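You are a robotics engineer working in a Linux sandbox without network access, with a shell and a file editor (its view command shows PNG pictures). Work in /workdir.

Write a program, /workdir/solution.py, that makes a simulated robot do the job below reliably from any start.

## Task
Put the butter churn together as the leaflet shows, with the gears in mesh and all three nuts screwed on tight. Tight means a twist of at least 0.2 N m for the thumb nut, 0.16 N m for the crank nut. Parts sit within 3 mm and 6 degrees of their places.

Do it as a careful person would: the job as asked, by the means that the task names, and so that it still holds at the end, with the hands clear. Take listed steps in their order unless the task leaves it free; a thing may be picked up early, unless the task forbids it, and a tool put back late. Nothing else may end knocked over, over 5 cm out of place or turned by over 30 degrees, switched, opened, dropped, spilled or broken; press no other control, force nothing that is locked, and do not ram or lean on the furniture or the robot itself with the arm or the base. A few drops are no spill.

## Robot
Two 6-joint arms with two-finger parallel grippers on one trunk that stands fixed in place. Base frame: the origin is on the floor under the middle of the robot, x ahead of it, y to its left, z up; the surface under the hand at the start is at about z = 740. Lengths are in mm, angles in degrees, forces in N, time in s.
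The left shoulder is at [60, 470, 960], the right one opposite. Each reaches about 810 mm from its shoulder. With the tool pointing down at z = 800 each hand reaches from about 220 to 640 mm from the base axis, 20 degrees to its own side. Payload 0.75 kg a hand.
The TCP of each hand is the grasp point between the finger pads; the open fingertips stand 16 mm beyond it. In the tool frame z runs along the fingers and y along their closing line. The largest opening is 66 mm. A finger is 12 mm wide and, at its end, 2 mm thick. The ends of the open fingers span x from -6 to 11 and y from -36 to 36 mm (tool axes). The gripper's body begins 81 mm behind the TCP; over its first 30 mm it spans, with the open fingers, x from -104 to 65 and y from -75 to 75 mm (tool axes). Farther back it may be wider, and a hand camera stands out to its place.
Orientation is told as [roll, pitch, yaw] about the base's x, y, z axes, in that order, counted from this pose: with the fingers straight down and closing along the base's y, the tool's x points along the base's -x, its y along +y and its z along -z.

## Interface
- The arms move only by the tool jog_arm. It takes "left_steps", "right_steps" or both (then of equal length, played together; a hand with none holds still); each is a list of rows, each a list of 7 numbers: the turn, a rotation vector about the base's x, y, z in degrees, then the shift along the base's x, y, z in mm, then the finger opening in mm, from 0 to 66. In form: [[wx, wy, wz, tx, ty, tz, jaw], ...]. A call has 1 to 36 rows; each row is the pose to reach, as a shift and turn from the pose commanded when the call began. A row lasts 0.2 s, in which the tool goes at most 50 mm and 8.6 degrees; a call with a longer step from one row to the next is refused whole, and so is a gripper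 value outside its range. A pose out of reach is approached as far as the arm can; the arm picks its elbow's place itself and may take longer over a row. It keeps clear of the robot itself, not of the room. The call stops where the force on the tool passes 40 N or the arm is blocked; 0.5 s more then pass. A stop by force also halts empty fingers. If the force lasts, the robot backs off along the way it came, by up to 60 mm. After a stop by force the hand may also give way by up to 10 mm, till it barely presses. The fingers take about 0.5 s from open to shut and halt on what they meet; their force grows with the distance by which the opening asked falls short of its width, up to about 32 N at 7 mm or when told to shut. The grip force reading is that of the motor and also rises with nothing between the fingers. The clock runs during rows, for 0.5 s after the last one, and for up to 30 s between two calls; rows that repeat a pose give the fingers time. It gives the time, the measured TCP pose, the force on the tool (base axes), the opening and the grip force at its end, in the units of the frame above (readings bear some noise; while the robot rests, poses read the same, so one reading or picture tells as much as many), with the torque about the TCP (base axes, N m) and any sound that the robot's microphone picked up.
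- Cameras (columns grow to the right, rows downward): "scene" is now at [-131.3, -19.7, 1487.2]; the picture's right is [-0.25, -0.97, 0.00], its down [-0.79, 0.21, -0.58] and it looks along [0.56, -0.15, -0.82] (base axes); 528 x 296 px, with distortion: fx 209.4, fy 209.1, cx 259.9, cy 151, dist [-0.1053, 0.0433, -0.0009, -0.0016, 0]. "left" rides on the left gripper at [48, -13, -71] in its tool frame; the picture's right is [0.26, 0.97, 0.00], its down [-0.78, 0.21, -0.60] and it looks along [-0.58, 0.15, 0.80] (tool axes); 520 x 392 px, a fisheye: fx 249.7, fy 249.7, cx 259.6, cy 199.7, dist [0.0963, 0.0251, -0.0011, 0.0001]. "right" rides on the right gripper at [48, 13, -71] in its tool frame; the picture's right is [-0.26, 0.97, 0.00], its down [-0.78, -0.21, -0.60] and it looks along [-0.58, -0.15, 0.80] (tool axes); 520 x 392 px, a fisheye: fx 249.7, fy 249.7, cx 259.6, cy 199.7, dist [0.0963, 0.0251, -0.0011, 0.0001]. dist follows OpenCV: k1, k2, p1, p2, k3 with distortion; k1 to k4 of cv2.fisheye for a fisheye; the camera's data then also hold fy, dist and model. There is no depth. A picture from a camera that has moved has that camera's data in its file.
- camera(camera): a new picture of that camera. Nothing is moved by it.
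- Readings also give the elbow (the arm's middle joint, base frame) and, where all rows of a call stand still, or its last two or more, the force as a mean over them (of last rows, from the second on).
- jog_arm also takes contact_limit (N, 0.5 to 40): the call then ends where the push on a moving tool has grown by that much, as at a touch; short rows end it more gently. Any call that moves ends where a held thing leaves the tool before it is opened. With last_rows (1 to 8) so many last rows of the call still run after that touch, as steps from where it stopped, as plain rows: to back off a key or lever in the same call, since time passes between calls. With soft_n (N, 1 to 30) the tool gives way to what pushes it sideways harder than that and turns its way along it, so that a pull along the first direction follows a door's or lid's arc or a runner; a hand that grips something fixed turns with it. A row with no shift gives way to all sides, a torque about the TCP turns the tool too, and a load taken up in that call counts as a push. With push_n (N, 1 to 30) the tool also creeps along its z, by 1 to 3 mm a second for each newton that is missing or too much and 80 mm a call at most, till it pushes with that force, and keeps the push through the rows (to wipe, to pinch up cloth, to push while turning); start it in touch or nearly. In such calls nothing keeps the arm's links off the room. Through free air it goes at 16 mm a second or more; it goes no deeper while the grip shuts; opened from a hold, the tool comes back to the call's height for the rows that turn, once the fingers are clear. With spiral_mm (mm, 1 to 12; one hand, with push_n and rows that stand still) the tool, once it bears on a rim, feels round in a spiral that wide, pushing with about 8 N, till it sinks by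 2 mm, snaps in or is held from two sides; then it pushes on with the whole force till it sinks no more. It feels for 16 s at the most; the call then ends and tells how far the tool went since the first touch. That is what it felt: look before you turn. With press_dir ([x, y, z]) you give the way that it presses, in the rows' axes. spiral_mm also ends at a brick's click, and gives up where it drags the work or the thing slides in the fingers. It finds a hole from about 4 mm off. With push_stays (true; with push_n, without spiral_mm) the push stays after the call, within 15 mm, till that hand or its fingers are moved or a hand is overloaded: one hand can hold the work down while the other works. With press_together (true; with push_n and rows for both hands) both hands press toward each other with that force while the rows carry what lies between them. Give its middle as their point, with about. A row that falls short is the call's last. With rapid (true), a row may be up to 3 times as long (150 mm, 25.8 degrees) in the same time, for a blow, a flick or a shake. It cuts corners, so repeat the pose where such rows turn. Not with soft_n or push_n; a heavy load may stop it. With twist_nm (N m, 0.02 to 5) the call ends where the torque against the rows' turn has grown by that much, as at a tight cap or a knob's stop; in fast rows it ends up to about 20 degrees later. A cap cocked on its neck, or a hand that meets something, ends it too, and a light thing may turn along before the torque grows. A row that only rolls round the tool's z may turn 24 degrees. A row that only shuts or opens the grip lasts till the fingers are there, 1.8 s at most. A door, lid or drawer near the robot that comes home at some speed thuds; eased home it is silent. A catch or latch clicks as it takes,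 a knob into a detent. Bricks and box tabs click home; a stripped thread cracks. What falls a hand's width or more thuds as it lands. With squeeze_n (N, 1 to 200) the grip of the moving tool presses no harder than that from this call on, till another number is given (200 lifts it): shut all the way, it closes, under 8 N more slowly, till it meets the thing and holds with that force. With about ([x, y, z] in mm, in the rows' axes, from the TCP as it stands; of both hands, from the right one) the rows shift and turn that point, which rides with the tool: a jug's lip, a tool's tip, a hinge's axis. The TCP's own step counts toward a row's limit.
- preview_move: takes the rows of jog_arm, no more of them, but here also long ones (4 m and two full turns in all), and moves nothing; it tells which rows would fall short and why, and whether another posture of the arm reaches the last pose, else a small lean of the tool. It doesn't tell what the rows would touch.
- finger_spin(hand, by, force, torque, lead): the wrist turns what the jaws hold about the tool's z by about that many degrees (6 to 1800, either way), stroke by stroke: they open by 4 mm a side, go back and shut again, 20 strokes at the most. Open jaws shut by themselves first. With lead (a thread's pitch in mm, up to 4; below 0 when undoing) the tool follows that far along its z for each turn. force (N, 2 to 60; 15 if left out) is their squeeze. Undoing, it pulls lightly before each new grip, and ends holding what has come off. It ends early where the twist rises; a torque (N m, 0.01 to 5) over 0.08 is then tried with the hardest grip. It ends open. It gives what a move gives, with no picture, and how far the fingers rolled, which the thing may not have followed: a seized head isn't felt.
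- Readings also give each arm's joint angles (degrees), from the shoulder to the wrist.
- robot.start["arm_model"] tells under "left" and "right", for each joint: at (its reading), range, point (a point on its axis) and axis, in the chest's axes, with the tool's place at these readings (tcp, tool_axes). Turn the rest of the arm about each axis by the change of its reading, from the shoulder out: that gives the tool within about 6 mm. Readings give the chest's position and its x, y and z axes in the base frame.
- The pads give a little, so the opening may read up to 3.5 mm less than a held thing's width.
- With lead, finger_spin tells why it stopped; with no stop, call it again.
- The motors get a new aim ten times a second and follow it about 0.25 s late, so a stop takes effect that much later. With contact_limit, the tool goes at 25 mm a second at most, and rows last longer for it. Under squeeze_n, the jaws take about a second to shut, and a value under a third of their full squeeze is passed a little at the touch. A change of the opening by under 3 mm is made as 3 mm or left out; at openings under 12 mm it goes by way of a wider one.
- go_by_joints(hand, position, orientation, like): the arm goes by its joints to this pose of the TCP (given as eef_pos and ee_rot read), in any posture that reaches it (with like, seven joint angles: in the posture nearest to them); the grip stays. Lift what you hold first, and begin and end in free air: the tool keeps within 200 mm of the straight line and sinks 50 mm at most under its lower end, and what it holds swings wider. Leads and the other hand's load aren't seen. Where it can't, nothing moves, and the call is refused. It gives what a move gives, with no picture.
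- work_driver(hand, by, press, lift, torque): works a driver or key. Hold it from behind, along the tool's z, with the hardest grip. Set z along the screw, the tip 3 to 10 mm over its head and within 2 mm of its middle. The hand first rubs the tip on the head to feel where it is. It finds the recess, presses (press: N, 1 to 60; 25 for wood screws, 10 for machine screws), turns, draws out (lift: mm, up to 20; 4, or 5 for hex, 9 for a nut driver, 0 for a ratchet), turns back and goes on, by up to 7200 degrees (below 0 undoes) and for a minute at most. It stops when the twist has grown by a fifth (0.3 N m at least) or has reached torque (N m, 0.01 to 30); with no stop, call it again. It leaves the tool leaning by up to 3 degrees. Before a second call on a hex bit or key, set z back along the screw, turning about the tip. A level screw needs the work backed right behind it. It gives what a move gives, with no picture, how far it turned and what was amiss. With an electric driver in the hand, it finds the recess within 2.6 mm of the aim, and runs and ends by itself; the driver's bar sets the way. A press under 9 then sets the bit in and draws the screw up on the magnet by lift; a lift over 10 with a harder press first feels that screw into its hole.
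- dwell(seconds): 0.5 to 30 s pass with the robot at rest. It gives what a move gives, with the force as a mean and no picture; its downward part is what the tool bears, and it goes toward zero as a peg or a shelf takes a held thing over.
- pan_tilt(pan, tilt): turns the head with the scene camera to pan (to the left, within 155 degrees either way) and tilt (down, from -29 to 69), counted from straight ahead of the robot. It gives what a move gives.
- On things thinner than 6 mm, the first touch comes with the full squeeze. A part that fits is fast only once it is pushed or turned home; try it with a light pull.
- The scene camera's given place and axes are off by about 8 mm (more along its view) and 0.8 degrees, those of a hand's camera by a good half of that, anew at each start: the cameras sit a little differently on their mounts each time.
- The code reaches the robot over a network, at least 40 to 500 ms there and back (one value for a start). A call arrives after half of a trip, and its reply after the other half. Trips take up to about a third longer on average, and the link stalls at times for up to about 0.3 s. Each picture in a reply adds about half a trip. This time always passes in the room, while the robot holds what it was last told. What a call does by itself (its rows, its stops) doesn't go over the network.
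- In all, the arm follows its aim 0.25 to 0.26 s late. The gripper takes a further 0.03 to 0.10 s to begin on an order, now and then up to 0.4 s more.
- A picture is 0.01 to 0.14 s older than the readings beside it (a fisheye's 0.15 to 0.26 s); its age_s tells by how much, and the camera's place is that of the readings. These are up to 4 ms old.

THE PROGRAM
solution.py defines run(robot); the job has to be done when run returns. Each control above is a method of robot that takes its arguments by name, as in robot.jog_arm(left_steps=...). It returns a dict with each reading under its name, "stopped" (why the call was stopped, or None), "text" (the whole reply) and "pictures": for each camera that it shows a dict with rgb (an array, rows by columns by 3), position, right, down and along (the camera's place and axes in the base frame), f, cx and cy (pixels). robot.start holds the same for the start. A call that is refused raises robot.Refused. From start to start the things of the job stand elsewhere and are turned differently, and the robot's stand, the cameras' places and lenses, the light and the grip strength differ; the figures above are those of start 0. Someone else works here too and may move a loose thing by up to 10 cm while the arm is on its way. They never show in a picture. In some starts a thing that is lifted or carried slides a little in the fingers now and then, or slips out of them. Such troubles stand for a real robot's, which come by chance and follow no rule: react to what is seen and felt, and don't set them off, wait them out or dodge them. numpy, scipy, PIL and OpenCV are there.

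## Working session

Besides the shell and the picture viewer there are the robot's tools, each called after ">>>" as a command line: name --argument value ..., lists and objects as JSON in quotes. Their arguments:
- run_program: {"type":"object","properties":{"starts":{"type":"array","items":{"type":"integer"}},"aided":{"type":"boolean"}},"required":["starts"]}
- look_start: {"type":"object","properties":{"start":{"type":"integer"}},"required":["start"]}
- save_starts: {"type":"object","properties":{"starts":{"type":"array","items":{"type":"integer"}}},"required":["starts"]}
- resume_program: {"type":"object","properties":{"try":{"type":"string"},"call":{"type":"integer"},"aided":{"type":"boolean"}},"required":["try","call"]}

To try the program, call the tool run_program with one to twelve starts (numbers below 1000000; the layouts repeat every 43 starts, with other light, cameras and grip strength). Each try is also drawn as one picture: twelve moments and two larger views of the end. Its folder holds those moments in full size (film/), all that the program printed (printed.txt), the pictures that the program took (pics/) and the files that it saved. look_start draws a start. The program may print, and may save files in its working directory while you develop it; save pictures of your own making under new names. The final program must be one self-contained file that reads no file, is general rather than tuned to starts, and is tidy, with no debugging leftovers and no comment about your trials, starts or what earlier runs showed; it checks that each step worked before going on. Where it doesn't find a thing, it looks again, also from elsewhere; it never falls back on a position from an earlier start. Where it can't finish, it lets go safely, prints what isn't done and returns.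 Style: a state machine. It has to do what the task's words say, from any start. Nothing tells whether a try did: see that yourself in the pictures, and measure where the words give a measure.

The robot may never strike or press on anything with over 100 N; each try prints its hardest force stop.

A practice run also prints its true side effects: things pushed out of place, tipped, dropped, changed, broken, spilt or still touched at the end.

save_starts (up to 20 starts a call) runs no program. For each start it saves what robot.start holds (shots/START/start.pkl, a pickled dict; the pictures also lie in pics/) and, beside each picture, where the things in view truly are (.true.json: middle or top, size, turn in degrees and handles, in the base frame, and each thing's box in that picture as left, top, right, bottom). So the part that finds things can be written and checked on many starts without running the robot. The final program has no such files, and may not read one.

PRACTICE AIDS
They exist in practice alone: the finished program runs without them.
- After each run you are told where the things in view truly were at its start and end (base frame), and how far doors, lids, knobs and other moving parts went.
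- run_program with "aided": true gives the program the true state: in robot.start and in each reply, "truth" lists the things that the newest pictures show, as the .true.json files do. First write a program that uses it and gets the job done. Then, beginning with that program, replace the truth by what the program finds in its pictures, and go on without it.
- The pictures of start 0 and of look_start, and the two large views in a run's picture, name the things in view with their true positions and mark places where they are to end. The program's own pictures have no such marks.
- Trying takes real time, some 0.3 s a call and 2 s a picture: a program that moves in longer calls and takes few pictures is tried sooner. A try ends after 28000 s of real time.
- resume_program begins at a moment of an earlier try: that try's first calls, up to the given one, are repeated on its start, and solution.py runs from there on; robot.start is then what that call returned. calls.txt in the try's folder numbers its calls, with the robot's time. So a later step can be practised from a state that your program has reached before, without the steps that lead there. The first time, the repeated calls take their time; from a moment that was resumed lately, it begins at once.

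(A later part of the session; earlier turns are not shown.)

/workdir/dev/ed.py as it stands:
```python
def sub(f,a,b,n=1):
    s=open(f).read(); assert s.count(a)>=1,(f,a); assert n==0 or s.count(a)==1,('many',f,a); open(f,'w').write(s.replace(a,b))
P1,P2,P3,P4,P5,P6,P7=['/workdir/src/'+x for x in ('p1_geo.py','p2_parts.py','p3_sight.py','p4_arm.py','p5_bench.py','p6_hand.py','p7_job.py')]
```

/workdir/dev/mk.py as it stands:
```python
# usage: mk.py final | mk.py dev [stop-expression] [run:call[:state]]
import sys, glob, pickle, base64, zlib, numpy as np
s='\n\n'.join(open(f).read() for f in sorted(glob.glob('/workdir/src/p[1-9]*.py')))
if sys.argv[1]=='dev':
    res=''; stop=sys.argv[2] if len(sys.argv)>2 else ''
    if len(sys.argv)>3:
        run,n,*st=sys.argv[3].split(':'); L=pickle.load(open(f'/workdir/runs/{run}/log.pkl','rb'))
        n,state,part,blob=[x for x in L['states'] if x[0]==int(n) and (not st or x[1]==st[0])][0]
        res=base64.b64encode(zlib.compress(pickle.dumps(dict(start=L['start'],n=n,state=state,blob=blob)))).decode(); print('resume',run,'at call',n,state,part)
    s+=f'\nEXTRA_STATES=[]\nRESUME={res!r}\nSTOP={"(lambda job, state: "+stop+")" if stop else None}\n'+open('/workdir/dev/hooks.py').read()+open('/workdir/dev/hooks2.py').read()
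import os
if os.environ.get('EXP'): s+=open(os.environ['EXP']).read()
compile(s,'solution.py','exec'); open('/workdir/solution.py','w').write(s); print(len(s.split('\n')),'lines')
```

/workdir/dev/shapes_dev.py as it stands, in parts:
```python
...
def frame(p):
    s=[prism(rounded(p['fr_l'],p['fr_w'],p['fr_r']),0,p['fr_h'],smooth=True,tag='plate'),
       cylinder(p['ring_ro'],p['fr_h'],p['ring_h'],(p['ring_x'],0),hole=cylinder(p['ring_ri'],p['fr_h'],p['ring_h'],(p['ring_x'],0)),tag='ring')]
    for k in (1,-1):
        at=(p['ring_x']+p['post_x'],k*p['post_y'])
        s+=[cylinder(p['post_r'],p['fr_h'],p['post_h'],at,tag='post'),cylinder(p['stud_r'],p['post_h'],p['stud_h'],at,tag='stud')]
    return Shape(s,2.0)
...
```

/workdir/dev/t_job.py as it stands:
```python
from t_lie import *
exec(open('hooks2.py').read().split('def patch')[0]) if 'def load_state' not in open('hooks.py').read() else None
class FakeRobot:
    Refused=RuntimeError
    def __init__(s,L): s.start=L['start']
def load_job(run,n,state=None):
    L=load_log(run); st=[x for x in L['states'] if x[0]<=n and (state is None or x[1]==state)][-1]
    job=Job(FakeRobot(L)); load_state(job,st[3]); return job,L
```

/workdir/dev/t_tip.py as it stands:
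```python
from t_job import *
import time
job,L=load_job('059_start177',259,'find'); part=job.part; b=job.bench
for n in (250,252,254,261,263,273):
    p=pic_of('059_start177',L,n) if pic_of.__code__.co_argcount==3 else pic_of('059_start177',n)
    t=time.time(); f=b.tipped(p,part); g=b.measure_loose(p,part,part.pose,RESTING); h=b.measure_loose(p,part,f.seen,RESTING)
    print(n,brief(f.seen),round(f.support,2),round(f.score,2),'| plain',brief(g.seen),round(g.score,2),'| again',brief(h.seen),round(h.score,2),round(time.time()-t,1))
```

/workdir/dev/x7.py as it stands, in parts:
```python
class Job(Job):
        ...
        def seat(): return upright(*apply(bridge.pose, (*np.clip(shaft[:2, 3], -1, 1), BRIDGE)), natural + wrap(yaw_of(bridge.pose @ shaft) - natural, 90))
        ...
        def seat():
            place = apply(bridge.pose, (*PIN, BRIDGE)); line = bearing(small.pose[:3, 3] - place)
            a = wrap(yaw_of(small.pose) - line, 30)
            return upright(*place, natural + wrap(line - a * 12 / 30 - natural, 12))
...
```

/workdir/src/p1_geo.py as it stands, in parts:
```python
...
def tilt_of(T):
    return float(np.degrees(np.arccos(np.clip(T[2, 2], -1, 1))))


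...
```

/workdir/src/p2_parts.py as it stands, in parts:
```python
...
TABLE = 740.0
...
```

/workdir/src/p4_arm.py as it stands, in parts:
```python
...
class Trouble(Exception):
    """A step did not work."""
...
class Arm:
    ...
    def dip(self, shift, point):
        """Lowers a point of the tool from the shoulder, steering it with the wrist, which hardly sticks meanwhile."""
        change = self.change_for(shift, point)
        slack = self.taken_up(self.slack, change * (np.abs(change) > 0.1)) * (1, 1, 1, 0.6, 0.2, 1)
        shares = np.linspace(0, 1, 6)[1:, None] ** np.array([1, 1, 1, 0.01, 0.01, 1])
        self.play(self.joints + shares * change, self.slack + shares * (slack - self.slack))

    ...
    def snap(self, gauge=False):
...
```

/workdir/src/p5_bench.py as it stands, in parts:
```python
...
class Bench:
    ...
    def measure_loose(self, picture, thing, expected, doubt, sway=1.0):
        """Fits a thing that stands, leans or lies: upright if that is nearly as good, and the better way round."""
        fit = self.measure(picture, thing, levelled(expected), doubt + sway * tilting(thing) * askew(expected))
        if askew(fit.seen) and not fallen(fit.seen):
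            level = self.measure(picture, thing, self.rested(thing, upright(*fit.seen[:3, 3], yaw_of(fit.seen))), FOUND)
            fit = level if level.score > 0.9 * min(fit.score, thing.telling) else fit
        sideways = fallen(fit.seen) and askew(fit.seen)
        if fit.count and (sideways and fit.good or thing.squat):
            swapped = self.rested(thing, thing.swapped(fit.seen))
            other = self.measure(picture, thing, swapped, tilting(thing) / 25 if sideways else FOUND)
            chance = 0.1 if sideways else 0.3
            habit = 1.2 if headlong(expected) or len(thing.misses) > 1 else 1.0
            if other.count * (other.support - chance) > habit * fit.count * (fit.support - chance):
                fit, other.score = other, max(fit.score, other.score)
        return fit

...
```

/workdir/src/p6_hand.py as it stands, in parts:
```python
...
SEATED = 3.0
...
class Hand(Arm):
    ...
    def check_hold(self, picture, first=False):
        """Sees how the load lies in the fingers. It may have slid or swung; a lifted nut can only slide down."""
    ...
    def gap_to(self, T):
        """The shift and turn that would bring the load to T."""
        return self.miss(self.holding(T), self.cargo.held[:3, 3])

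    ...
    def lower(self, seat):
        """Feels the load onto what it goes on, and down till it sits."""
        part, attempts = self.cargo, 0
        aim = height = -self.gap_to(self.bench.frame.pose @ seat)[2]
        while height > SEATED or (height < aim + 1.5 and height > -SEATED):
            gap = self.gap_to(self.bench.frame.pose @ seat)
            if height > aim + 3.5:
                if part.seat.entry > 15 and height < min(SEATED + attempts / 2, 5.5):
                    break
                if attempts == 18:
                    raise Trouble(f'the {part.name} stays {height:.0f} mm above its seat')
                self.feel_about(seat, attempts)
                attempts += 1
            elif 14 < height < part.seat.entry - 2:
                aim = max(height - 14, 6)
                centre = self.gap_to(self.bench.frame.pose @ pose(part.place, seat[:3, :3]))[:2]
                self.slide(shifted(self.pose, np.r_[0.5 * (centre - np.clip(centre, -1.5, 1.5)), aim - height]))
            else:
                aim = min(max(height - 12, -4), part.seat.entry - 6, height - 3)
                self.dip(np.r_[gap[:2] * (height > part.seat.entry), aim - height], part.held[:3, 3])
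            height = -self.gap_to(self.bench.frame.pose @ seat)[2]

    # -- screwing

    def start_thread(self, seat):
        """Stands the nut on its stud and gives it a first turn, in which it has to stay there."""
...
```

```bash
cd /workdir; sed -n '/^Grip/,$p' src/p2_parts.py | head -170; cd dev; sed -i "s/p=pic_of.*/p=pic_of('059_start177',L,n)[0]/" t_tip.py; python3 t_tip.py
```

```text
Grip = namedtuple('Grip', 'at tip top opening width lean yaws pinch high', defaults=(0, None, (3, 0, 9), None))
# A part meets what it goes 'on' at 'entry' mm above its place, and fits every 'period' degrees.
# The hand steers by the 'guide'. A part with a 'door' comes in from that side instead of from above.
# One that is seen more than 'proud' mm above its place has caught on something.
Seat = namedtuple('Seat', 'entry on guide period door proud', defaults=('frame', 'frame', None, None, 4.0))
# A nut runs down in about 'turn' degrees, and is then tightened to 'twist'; 'needed' is the least that will do.
Thread = namedtuple('Thread', 'turn twist needed')
PITCH = 1.25


class Part(Thing):
    """A thing that goes to a place in the frame, with the hand that puts it there."""

    def __init__(self, *looks, side, grip, place, seat, thread=None, **more):
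        super().__init__(*looks, **more)
        self.side, self.grip, self.place, self.seat, self.thread = side, grip, np.array(place, float), seat, thread
        self.grasped, self.score, self.turned, self.done = None, 0.0, 0.0, False
        self.skin = self.rough.skin(12)

    @property
    def leeway(self):
        """How far it can still slide down in the fingers."""
        pinched = apply(inv(self.grasped), self.grip.pinch)[2]
        return max(self.grip.top - pinched + 7, 1.0)

    @property
    def still_to_go(self):
        """How far a nut has yet to go down its thread."""
        return PITCH * max(self.thread.turn - self.turned, 0) / 360

    @property
    def best_grip(self):
        """The grip for the way that it lies: a squat part that has toppled is taken by its widest step."""
        if not (self.squat and fallen(self.pose)):
            return self.grip
        width = 2 * self.shape.radius - 2
        return self.grip._replace(tip=self.shape.waist - 5.5, top=0, opening=44, width=width, high=None)

    def could_hang(self, held):
        """Whether it can have slid to this pose in the tool without falling out."""
        slide = apply(inv(held), self.grip.pinch) - apply(inv(self.grasped), self.grip.pinch)
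        return norm(slide[:2]) < 7 and -7 < slide[2] < self.leeway + 2


def churn_parts():
    """The parts in the leaflet's order."""
    top, on_axis = POST_TOP + BRIDGE, (0, 0, 9)
    crank_yaws = [side + skew for side in (0, 180) for skew in (0, 15, -15, 30, -30)]
    thumb_nuts = [
        Part(name, thumb_nut_shape(), brass, 0.55, 1.9, rough=stack((14.2, 14.9)), rests=(90, 180),
             side='right', grip=Grip((0, 0), 4.5, 15, 44, 26.5, pinch=on_axis, high=10),
             place=(POST[0], side * POST[1], top), seat=Seat(7.4, 'bridge', 'bridge'), thread=Thread(2035, 0.3, 0.2))
        for name, side in (('first thumb nut', -1), ('second thumb nut', 1))]
    return [
        Part('jar', jar_shape(), None, 0.42, 0.95,
             side='left', grip=Grip((0, -48.6), 71, 100, 26, 4.0, 20),
             place=(0, 0, 11.5), seat=Seat(5.0, door=(100, 0, 40))),
        Part('paddle', paddle_shape(), wood, 0.42, 1.15, range(0, 90, 15), rests=(90, 105),
             side='left', grip=Grip((0, 0), 103, 141, 36, 8.6, 20, high=111),
             place=(0, 0, 18), seat=Seat(10.0, 'jar')),
        Part('lid', lid_shape(), None, 0.55, 1.25,
             side='left', grip=Grip((0, 0), 15, 27, 44, 22.6, 10),
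             place=(0, 0, 106), seat=Seat(51.0, 'paddle')),
        Part('bridge', bridge_shape(), green, 0.5, 1.4, range(0, 360, 10),
             side='right', grip=Grip((-24, 0), 0.6, 8, 36, 17.5, 10, (0, 180)),
             place=(0, 0, POST_TOP), seat=Seat(15.5, period=360)),
        *thumb_nuts,
        Part('small gear', small_gear_shape(), brass, 0.45, 0.82, rough=stack((12.5, 8.9), (9.6, 16.8)), twins=(30, 60),
             rests=(90, 118, 180), side='right', grip=Grip((0, 0), 11.3, 17, 36, 17.9),
             place=(0, 0, top), seat=Seat(18.3, 'paddle', 'bridge', 90)),
        Part('large gear', large_gear_shape(), red, 0.42, 0.85, rough=stack((30.5, 8.5), (12, 20.7), (8, 27.4)),
             twins=range(12, 180, 12), side='right', grip=Grip((0, 0), 11.8, 21, 40, 23.4),
             place=(*PIN, top), seat=Seat(36.2, 'bridge', 'bridge', 12, proud=6.5)),
        Part('crank', crank_shape(), wood, 0.4, 1.15, range(0, 360, 10),
             side='right', grip=Grip((0, 0), 0.7, 6, 46, 28.9, 0, crank_yaws),
             place=(*PIN, top + 21), seat=Seat(6.7, 'large gear', 'large gear', 90)),
        Part('crank nut', crank_nut_shape(), black, 0.55, 2.0, rests=(90, 47, 180),
             side='right', grip=Grip((0, 0), 7.5, 15, 40, 24.7, pinch=on_axis, high=10),
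             place=(*PIN, POST_TOP + 37.2), seat=Seat(6.9, 'large gear', 'large gear'),
             thread=Thread(1920, 0.26, 0.16))]
250 (290.5,-44.1,878.3 yaw -7.8 tilt 19.5) 0.74 2.16 | plain (288.7,-44.0,879.8 yaw -9.0 tilt 0.2) 0.0 | again (290.5,-44.1,878.2 yaw -7.5 tilt 20.4) 2.15 1.8
252 (291.6,-44.4,878.6 yaw -7.4 tilt 21.9) 0.84 2.18 | plain (287.7,-43.4,878.6 yaw -7.7 tilt 0.0) 0.0 | again (291.7,-44.3,878.4 yaw -7.4 tilt 22.1) 2.17 1.9
254 (289.6,-44.4,879.9 yaw -7.2 tilt 15.7) 0.79 2.34 | plain (286.5,-44.5,884.9 yaw -6.7 tilt 0.6) 1.68 | again (286.4,-44.5,885.3 yaw -6.8 tilt 0.4) 1.64 1.9
261 (291.0,-44.8,877.1 yaw -7.3 tilt 20.4) 0.8 2.2 | plain (288.3,-45.0,878.4 yaw -6.5 tilt 0.1) 1.66 | again (288.4,-45.0,877.0 yaw -6.3 tilt 0.1) 1.63 1.7
263 (290.5,-44.2,878.0 yaw -7.5 tilt 20.1) 0.8 2.34 | plain (290.0,-43.6,878.4 yaw -6.8 tilt 0.2) 0.0 | again (290.7,-44.2,877.8 yaw -7.5 tilt 20.4) 2.32 1.3
273 (291.0,-44.6,876.7 yaw -7.4 tilt 19.7) 0.8 2.18 | plain (288.2,-44.9,879.4 yaw -6.7 tilt 0.1) 1.67 | again (288.5,-44.8,876.5 yaw -6.4 tilt 0.1) 1.63 1.4
```

```bash
cd /workdir/dev; cat > e.py <<'EOF'
from ed import *
sub(P5, """            fit = level if level.score > 0.9 * min(fit.score, thing.telling) else fit
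""", """            enough = thing.telling if expected[2, 3] < TABLE + 60 else np.inf
            fit = level if level.score > 0.9 * min(fit.score, enough) else fit
""")
sub(P6, """        aim = height = -self.gap_to(self.bench.frame.pose @ seat)[2]
        while height > SEATED or (height < aim + 1.5 and height > -SEATED):
            gap = self.gap_to(self.bench.frame.pose @ seat)
            if height > aim + 3.5:
""", """        aim = height = caught = -self.gap_to(self.bench.frame.pose @ seat)[2]
        while height > SEATED or (height < aim + 1.5 and height > -SEATED):
            gap = self.gap_to(self.bench.frame.pose @ seat)
            if height > aim + 3.5:
                if height < caught - 12:
                    caught, attempts = height, 0
""")
sub(P6, """                self.dip(np.r_[gap[:2] * (height > part.seat.entry), aim - height], part.held[:3, 3])
            height = -self.gap_to(self.bench.frame.pose @ seat)[2]
""", """                self.dip(np.r_[gap[:2] * (height > part.seat.entry), aim - height], part.held[:3, 3])
            height = -self.gap_to(self.bench.frame.pose @ seat)[2]
        self.check_hold(self.snap())
        if tilt_of(self.pose @ part.held) > 10:
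            raise Trouble(f'the {part.name} has caught on something and tipped in the fingers')
""")
EOF
python3 e.py; python3 t_tip.py; grep -n "^== " ../runs/059_start177/out.txt | sed -n 1,60p | cut -c1-100; grep -n "^== \|stays" ../runs/059_start172/out.txt | cut -c1-100 | sed -n 1,50p
```

```text
250 (290.5,-44.1,878.3 yaw -7.8 tilt 19.5) 0.74 2.16 | plain (288.7,-44.0,879.8 yaw -9.0 tilt 0.2) 0.0 | again (290.5,-44.1,878.2 yaw -7.5 tilt 20.4) 2.15 2.0
252 (291.6,-44.4,878.6 yaw -7.4 tilt 21.9) 0.84 2.18 | plain (287.7,-43.4,878.6 yaw -7.7 tilt 0.0) 0.0 | again (291.7,-44.3,878.4 yaw -7.4 tilt 22.1) 2.17 1.9
254 (289.6,-44.4,879.9 yaw -7.2 tilt 15.7) 0.79 2.34 | plain (286.5,-44.5,884.9 yaw -6.7 tilt 0.6) 1.68 | again (289.5,-44.4,879.9 yaw -7.1 tilt 15.5) 2.33 1.4
261 (291.0,-44.8,877.1 yaw -7.3 tilt 20.4) 0.8 2.2 | plain (288.3,-45.0,878.4 yaw -6.5 tilt 0.1) 1.66 | again (291.1,-44.7,877.0 yaw -7.4 tilt 20.9) 2.19 1.5
263 (290.5,-44.2,878.0 yaw -7.5 tilt 20.1) 0.8 2.34 | plain (290.0,-43.6,878.4 yaw -6.8 tilt 0.2) 0.0 | again (290.7,-44.2,877.8 yaw -7.5 tilt 20.4) 2.32 1.3
273 (291.0,-44.6,876.7 yaw -7.4 tilt 19.7) 0.8 2.18 | plain (288.2,-44.9,879.4 yaw -6.7 tilt 0.1) 1.67 | again (291.1,-44.6,876.5 yaw -7.4 tilt 20.1) 2.18 1.7
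1:== 0 start  t=0.0 real=1
2:== 4 locate jar t=8.4 real=3
12:== 28 survey jar t=59.5 real=54
14:== 47 draw_in  t=89.7 real=887
25:== 85 locate jar t=181.6 real=918
35:== 111 aim jar t=245.8 real=992
37:== 114 find jar t=254.9 real=995
40:== 116 pick jar t=259.6 real=998
50:== 128 put_on jar t=275.8 real=1008
62:== 146 inspect jar t=306.4 real=1026
65:== 147 aim paddle t=306.4 real=1027
68:== 149 find paddle t=309.1 real=1029
71:== 151 pick paddle t=315.0 real=1032
83:== 163 put_on paddle t=331.5 real=1041
93:== 177 inspect paddle t=360.4 real=1057
96:== 178 aim lid t=360.4 real=1058
99:== 180 find lid t=363.1 real=1061
101:== 182 pick lid t=368.4 real=1063
110:== 196 put_on lid t=386.8 real=1073
129:== 213 inspect lid t=421.4 real=1097
132:== 214 aim bridge t=421.4 real=1098
134:== 218 find bridge t=431.4 real=1102
140:== 220 pick bridge t=435.6 real=1107
148:== 234 put_on bridge t=455.5 real=1118
159:== 249 inspect bridge t=481.5 real=1137
169:== 254 recover bridge t=492.9 real=1143
172:== 256 aim bridge t=497.4 real=1144
175:== 259 find bridge t=501.2 real=1147
177:== 261 pick bridge t=504.1 real=1149
181:== 263 recover bridge t=508.8 real=1151
184:== 265 aim bridge t=513.1 real=1152
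186:== 270 find bridge t=520.5 real=1155
188:== 273 pick bridge t=524.6 real=1157
192:== 275 recover bridge t=529.6 real=1160
195:== 277 aim bridge t=533.8 real=1161
198:== 280 find bridge t=538.6 real=1164
201:== 283 pick bridge t=543.2 real=1170
205:== 285 recover bridge t=551.8 real=1173
208:== 287 aim bridge t=556.1 real=1174
210:== 290 find bridge t=561.0 real=1177
213:== 292 pick bridge t=563.6 real=1182
217:== 294 recover bridge t=572.0 real=1185
1:== 0 start  t=0.0 real=0
2:== 4 locate jar t=8.4 real=3
12:== 28 survey jar t=57.6 real=49
14:== 47 draw_in  t=85.6 real=866
24:== 83 locate jar t=169.2 real=896
34:== 109 aim jar t=231.4 real=966
36:== 112 find jar t=239.4 real=969
39:== 114 pick jar t=243.2 real=972
49:== 124 put_on jar t=256.0 real=984
63:== 142 inspect jar t=287.2 real=1003
66:== 143 aim paddle t=287.2 real=1004
69:== 145 find paddle t=289.4 real=1008
72:== 147 pick paddle t=294.9 real=1012
84:== 159 put_on paddle t=310.2 real=1026
101:== 177 inspect paddle t=346.8 real=1046
104:== 178 aim lid t=346.8 real=1047
107:== 180 find lid t=349.0 real=1048
109:== 182 pick lid t=353.6 real=1050
117:== 193 put_on lid t=366.8 real=1059
159:put_on: the lid stays 11 mm above its seat
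160:== 230 recover lid t=442.1 real=1104
163:== 232 put_on lid t=447.1 real=1106
176:== 248 inspect lid t=468.4 real=1121
179:== 249 aim bridge t=468.4 real=1122
181:== 253 find bridge t=477.7 real=1125
189:== 255 pick bridge t=481.8 real=1131
197:== 268 put_on bridge t=499.0 real=1141
207:== 281 inspect bridge t=521.0 real=1155
210:== 282 aim first thumb nut t=521.0 real=1157
214:== 284 find first thumb nut t=525.1 real=1160
221:== 286 pick first thumb nut t=529.5 real=1163
232:== 299 put_on first thumb nut t=546.6 real=1172
248:== 313 screw first thumb nut t=575.6 real=1193
264:== 391 inspect first thumb nut t=715.6 real=1264
267:== 392 aim second thumb nut t=715.6 real=1266
272:== 394 find second thumb nut t=720.1 real=1268
277:== 396 pick second thumb nut t=725.5 real=1271
288:== 410 put_on second thumb nut t=745.2 real=1280
306:== 423 screw second thumb nut t=772.5 real=1301
323:== 504 inspect second thumb nut t=912.6 real=1369
326:== 505 aim small gear t=912.6 real=1370
331:== 507 find small gear t=917.5 real=1373
335:== 509 pick small gear t=921.9 real=1376
345:== 524 put_on small gear t=940.6 real=1385
355:== 536 inspect small gear t=962.7 real=1400
358:== 537 aim large gear t=962.7 real=1401
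362:== 539 find large gear t=967.8 real=1405
366:== 542 pick large gear t=973.2 real=1407
375:== 559 put_on large gear t=994.5 real=1422
387:== 575 inspect large gear t=1022.3 real=1440
```

```bash
cd /workdir/dev; python3 mk.py dev "job.part.name=='first thumb nut'" 059_start177:249:inspect
```

```text
resume 059_start177 at call 249 inspect bridge
2466 lines
```

>>> resume_program --try "059_start177" --call 249 --aided true

```text
start 177: the program ran to its end; ended at 550 s after 42 calls; force stops 0; side effects: none; picture: runs/060_start177/film.png
truly, at the start (base frame, mm): churn frame middle [523.0, 40.0, 814.0], turned -90.0 degrees; churn jar middle [591.0, 201.0, 796.0], turned -90.0 degrees; churn paddle middle [558.0, 442.0, 817.0], turned -4.0 degrees; churn lid middle [589.0, 334.0, 759.0], turned -90.0 degrees; churn bridge middle [578.0, -180.0, 768.0], turned -90.0 degrees; small gear middle [538.0, -112.0, 754.0], turned -90.0 degrees; large gear middle [456.0, -128.0, 760.0], turned -90.0 degrees; crank middle [433.0, -258.0, 763.0], turned -90.0 degrees; thumb nut middle [595.0, -294.0, 753.0], turned -84.0 degrees; thumb nut middle [496.0, -276.0, 753.0], turned -24.0 degrees; crank nut middle [499.0, -320.0, 755.0], turned -96.0 degrees; tablet dish middle [490.0, 895.0, 910.0], turned 180.0 degrees; coffee jug middle [627.0, 700.0, 975.0], turned 0.0 degrees; right buffet top drawer middle [575.0, 900.0, 776.0], slid to 0.0 (shut 0.0, open 290.0); enamel tray middle [518.0, -210.0, 747.0], turned -90.0 degrees; radio volume knob middle [749.0, 688.0, 956.0], turned to 0.0 degrees (shut 0.0, open 270.0)
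truly, at the end (base frame, mm): churn frame middle [292.0, -44.0, 814.0], turned -97.0 degrees; churn jar middle [293.0, -44.0, 802.0], turned -120.0 degrees; churn paddle middle [293.0, -44.0, 829.0], turned -75.0 degrees; churn lid middle [292.0, -44.0, 859.0], turned -136.0 degrees; churn bridge middle [282.0, -41.0, 895.0], turned -97.0 degrees; small gear middle [538.0, -112.0, 754.0], turned -90.0 degrees; large gear middle [456.0, -128.0, 760.0], turned -90.0 degrees; crank middle [433.0, -258.0, 763.0], turned -90.0 degrees; thumb nut middle [496.0, -276.0, 753.0], turned -24.0 degrees; enamel tray middle [518.0, -210.0, 747.0], turned -90.0 degrees; enamel tray middle [589.0, 320.0, 750.0], turned -90.0 degrees; coffee jug middle [627.0, 700.0, 975.0], turned 0.0 degrees
truly, parts that move: right buffet top drawer slides from 0 (shut) to 290 (open) mm: 0 at the start, 0 to 0 on the way, 0 at the end; radio volume knob turns from 0 (shut) to 270 (open) degrees: 0 at the start, 0 to 0 on the way, 0 at the end; radio tuning knob turns from 0 (shut) to 270 (open) degrees: 0 at the start, 0 to 0 on the way, 0 at the end
inspect: the bridge does not sit in its place calls 291 cpu 10 MB 118
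```

```bash
cd /workdir/dev; cut -c1-220 ../runs/060_start177/out.txt
```

```text
== 249 inspect bridge t=481.5 real=0
  250 see frame 0.75/265/2.29 by [-0.2 -0.4 -0.8 -0.1  0.3  0.4] err [-1.8 -0.9 -0.8] -0.6
  250 see bridge 0.45/346/0.00 BAD by [-1.6 -2.8  6.3 -2.1 -2.4 -1.8] err [ 3.7 -1.1 20.5] -1.8 tilt 21
  252 see frame 0.61/145/1.69 by [ 0.9 -0.3 -3.   0.  -0.6 -0.9] err [-1.  -1.3 -3. ] -1.4
  252 see frame 0.65/164/1.73 by [ 1.4 -3.9  0.9 -0.3 -0.3  0.3] err [-1.  -5.   0.9] -0.3
  252 see bridge 0.44/456/0.00 BAD by [-3.8  2.8 -1.6  0.4 -0.4 -0.2] err [ 1.5  1.1 14.2] 0.1 tilt 21
  254 see frame 0.72/158/2.00 by [-1.6  4.2  0.5 -0.2  0.3 -0.4] err [-2.  -0.6  0.5] -0.7
  254 see frame 0.71/158/1.98 by [-1.5  4.1  0.8 -0.   0.4 -0.2] err [-1.9 -0.7  0.8] -0.5
  254 see bridge 0.61/541/1.92 by [-3.4 -3.2  6.8 -1.3 -5.  -0.4] err [ 2.  -1.4 22.6] -0.3 tilt 21
inspect: the bridge does not sit in its place
== 254 recover bridge t=493.3 real=7
  255 slide  gap  F [-1.  0. -6.] []
  256 slide  gap  F [ 1.  1. -4.] []
== 256 aim bridge t=497.9 real=9
  259 see frame 0.69/140/1.72 by [ 0.7  0.2  1.  -0.6 -0.8  0.1] err [-1.2 -0.5  1. ] -0.4
  259 see frame 0.71/140/1.73 by [ 0.9 -0.1  1.5 -0.1  0.1  0.1] err [-1.  -0.9  1.5] -0.4
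== 259 find bridge t=501.7 real=11
  261 see bridge 0.61/245/1.87 by [-0.1  0.6  3.8  0.1 -0.2 -0.4] err [ 2.  -0.8 26.4] -0.6 tilt 21
  261 see bridge 0.84/242/2.03 by [  0.8  -0.2   1.  -15.1  -8.3   0.9] err [ 2.8 -0.9 23.7] -0.4 tilt 21
  261 see bridge 0.88/262/2.23 by [  3.3   2.3  -3.   14.8 -20.1  -2.8] err [ 5.3 -1.4 19.2] -0.4 tilt 21
  261 see bridge 0.81/246/2.01 by [  1.4   0.6   0.3  -0.5 -23.   -0.3] err [ 2.7 -0.9 24.1] -0.5 tilt 21
  261 see bridge 0.90/249/2.25 by [ 1.5  0.5 -2.8  0.2 -5.2 -0.2] err [ 5.3 -1.4 19.1] -0.4 tilt 21
== 261 pick bridge t=504.7 real=14
  grasp right bridge at [291. -45. 877.] cost 3.7 lean 10 tip 0.6 open 36 world 30 j [-35.  62.  99.] room 7.1 stretch 464
  263 see bridge 0.76/414/2.05 by [-0.  -0.3  0.9 -0.3 -0.7 -0.2] err [ 5.  -1.6 19.9] -0.7 tilt 21
  263 see bridge 0.34/400/0.00 BAD by [-0.9  1.2  1.2 -0.6 -0.  -1.7] err [ 4.2 -0.3 21.2] -2.4 tilt 21
  265 see bridge 0.76/310/1.93 by [ 0.2  0.4  0.3  0.6 -0.3 -0. ] err [ 5.1 -1.2 20.3] -0.6 tilt 21
  265 see bridge 0.29/300/0.00 BAD by [-2.1  2.7  2.3  0.2  0.5  5.7] err [ 3.4  1.8 22.5] 5.0 tilt 21
  272 settle 6  [-0.3  0.4 -1.2  0.4  1.   0.1]
  274 clasp bridge 17.5 (17.5) force 25.3
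  276 see bridge* 0.71/195/1.58 by [ 0.   0.1  0.3 -0.3 -0.2  0.2] err [ 4.6 -1.8 21. ] -0.6 tilt 21
  276 see bridge* 0.72/195/1.59 by [ 0.   0.1  0.3 -0.3 -0.2  0.2] err [ 4.6 -1.8 21. ] -0.6 tilt 21
== 276 put_on bridge t=528.4 real=26
  seat (0.0,0.0,133.0 yaw 0.0 tilt 0.0) held [ 18.    0.1 -22.7  -0.   10.8   0.2]
  279 see bridge* 0.80/194/1.92 by [-0.1 -0.1 -0.1  0.1  0.1 -0.1] err [-2.5 -0.5  2. ] -0.3
  279 see frame 0.80/332/2.08 by [-0.6  0.3  0.3  0.1  0.1  0. ] err [-1.6 -0.5  0.3] -0.4
  281 see bridge* 0.79/194/1.90 by [-0.1 -0.1 -0.1  0.   0.1 -0.1] err [-2.3 -0.8  2.2] -0.3
  281 see frame 0.82/327/2.09 by [-0.  -0.1  0.3  0.1  0.2  0. ] err [-1.7 -0.7  0.3] -0.3
  284 see bridge* 0.75/189/1.86 by [-0.1 -0.  -0.1  0.   0.1  0. ] err [-1.9 -0.8  1.3] -0.7
  284 see frame 0.75/246/2.14 by [ 0.2 -0.  -0.2  0.2  0.   0.2] err [-1.5 -0.7 -0.2] -0.1
  285 dip [ -0.2  -0.1 -12. ] gap [-0.6 -0.5 -9.5  1.1 -0.7  0.4] F [-1. -2.  1.] []
  286 dip [ -0.  -0. -12.] gap [-0.7 -1.5 -0.9  1.5 -0.7  0.5] F [-3. -5.  4.] []
  287 see bridge* 0.70/177/1.74 by [ 0.   0.1  0.5  1.1 -1.3 -0.1] err [-2.3 -0.3  2.3] -0.7
== 290 inspect bridge t=549.3 real=40
  291 see frame 0.75/258/2.28 by [ 0.3 -0.4 -0.8  0.  -0.  -0.1] err [-1.2 -1.2 -0.8] -0.2
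  291 see bridge 0.84/383/2.14 by [ 0.7 -0.5  0.9 -0.  -0.8  0.2] err [-1.1 -1.4  1.2] -0.7
== 291 aim first thumb nut t=549.3 real=41
```

```bash
cd /workdir/dev; cp -r ../src src_v7; python3 mk.py dev "job.setbacks[job.part]>=5"
```

```text
2466 lines
```

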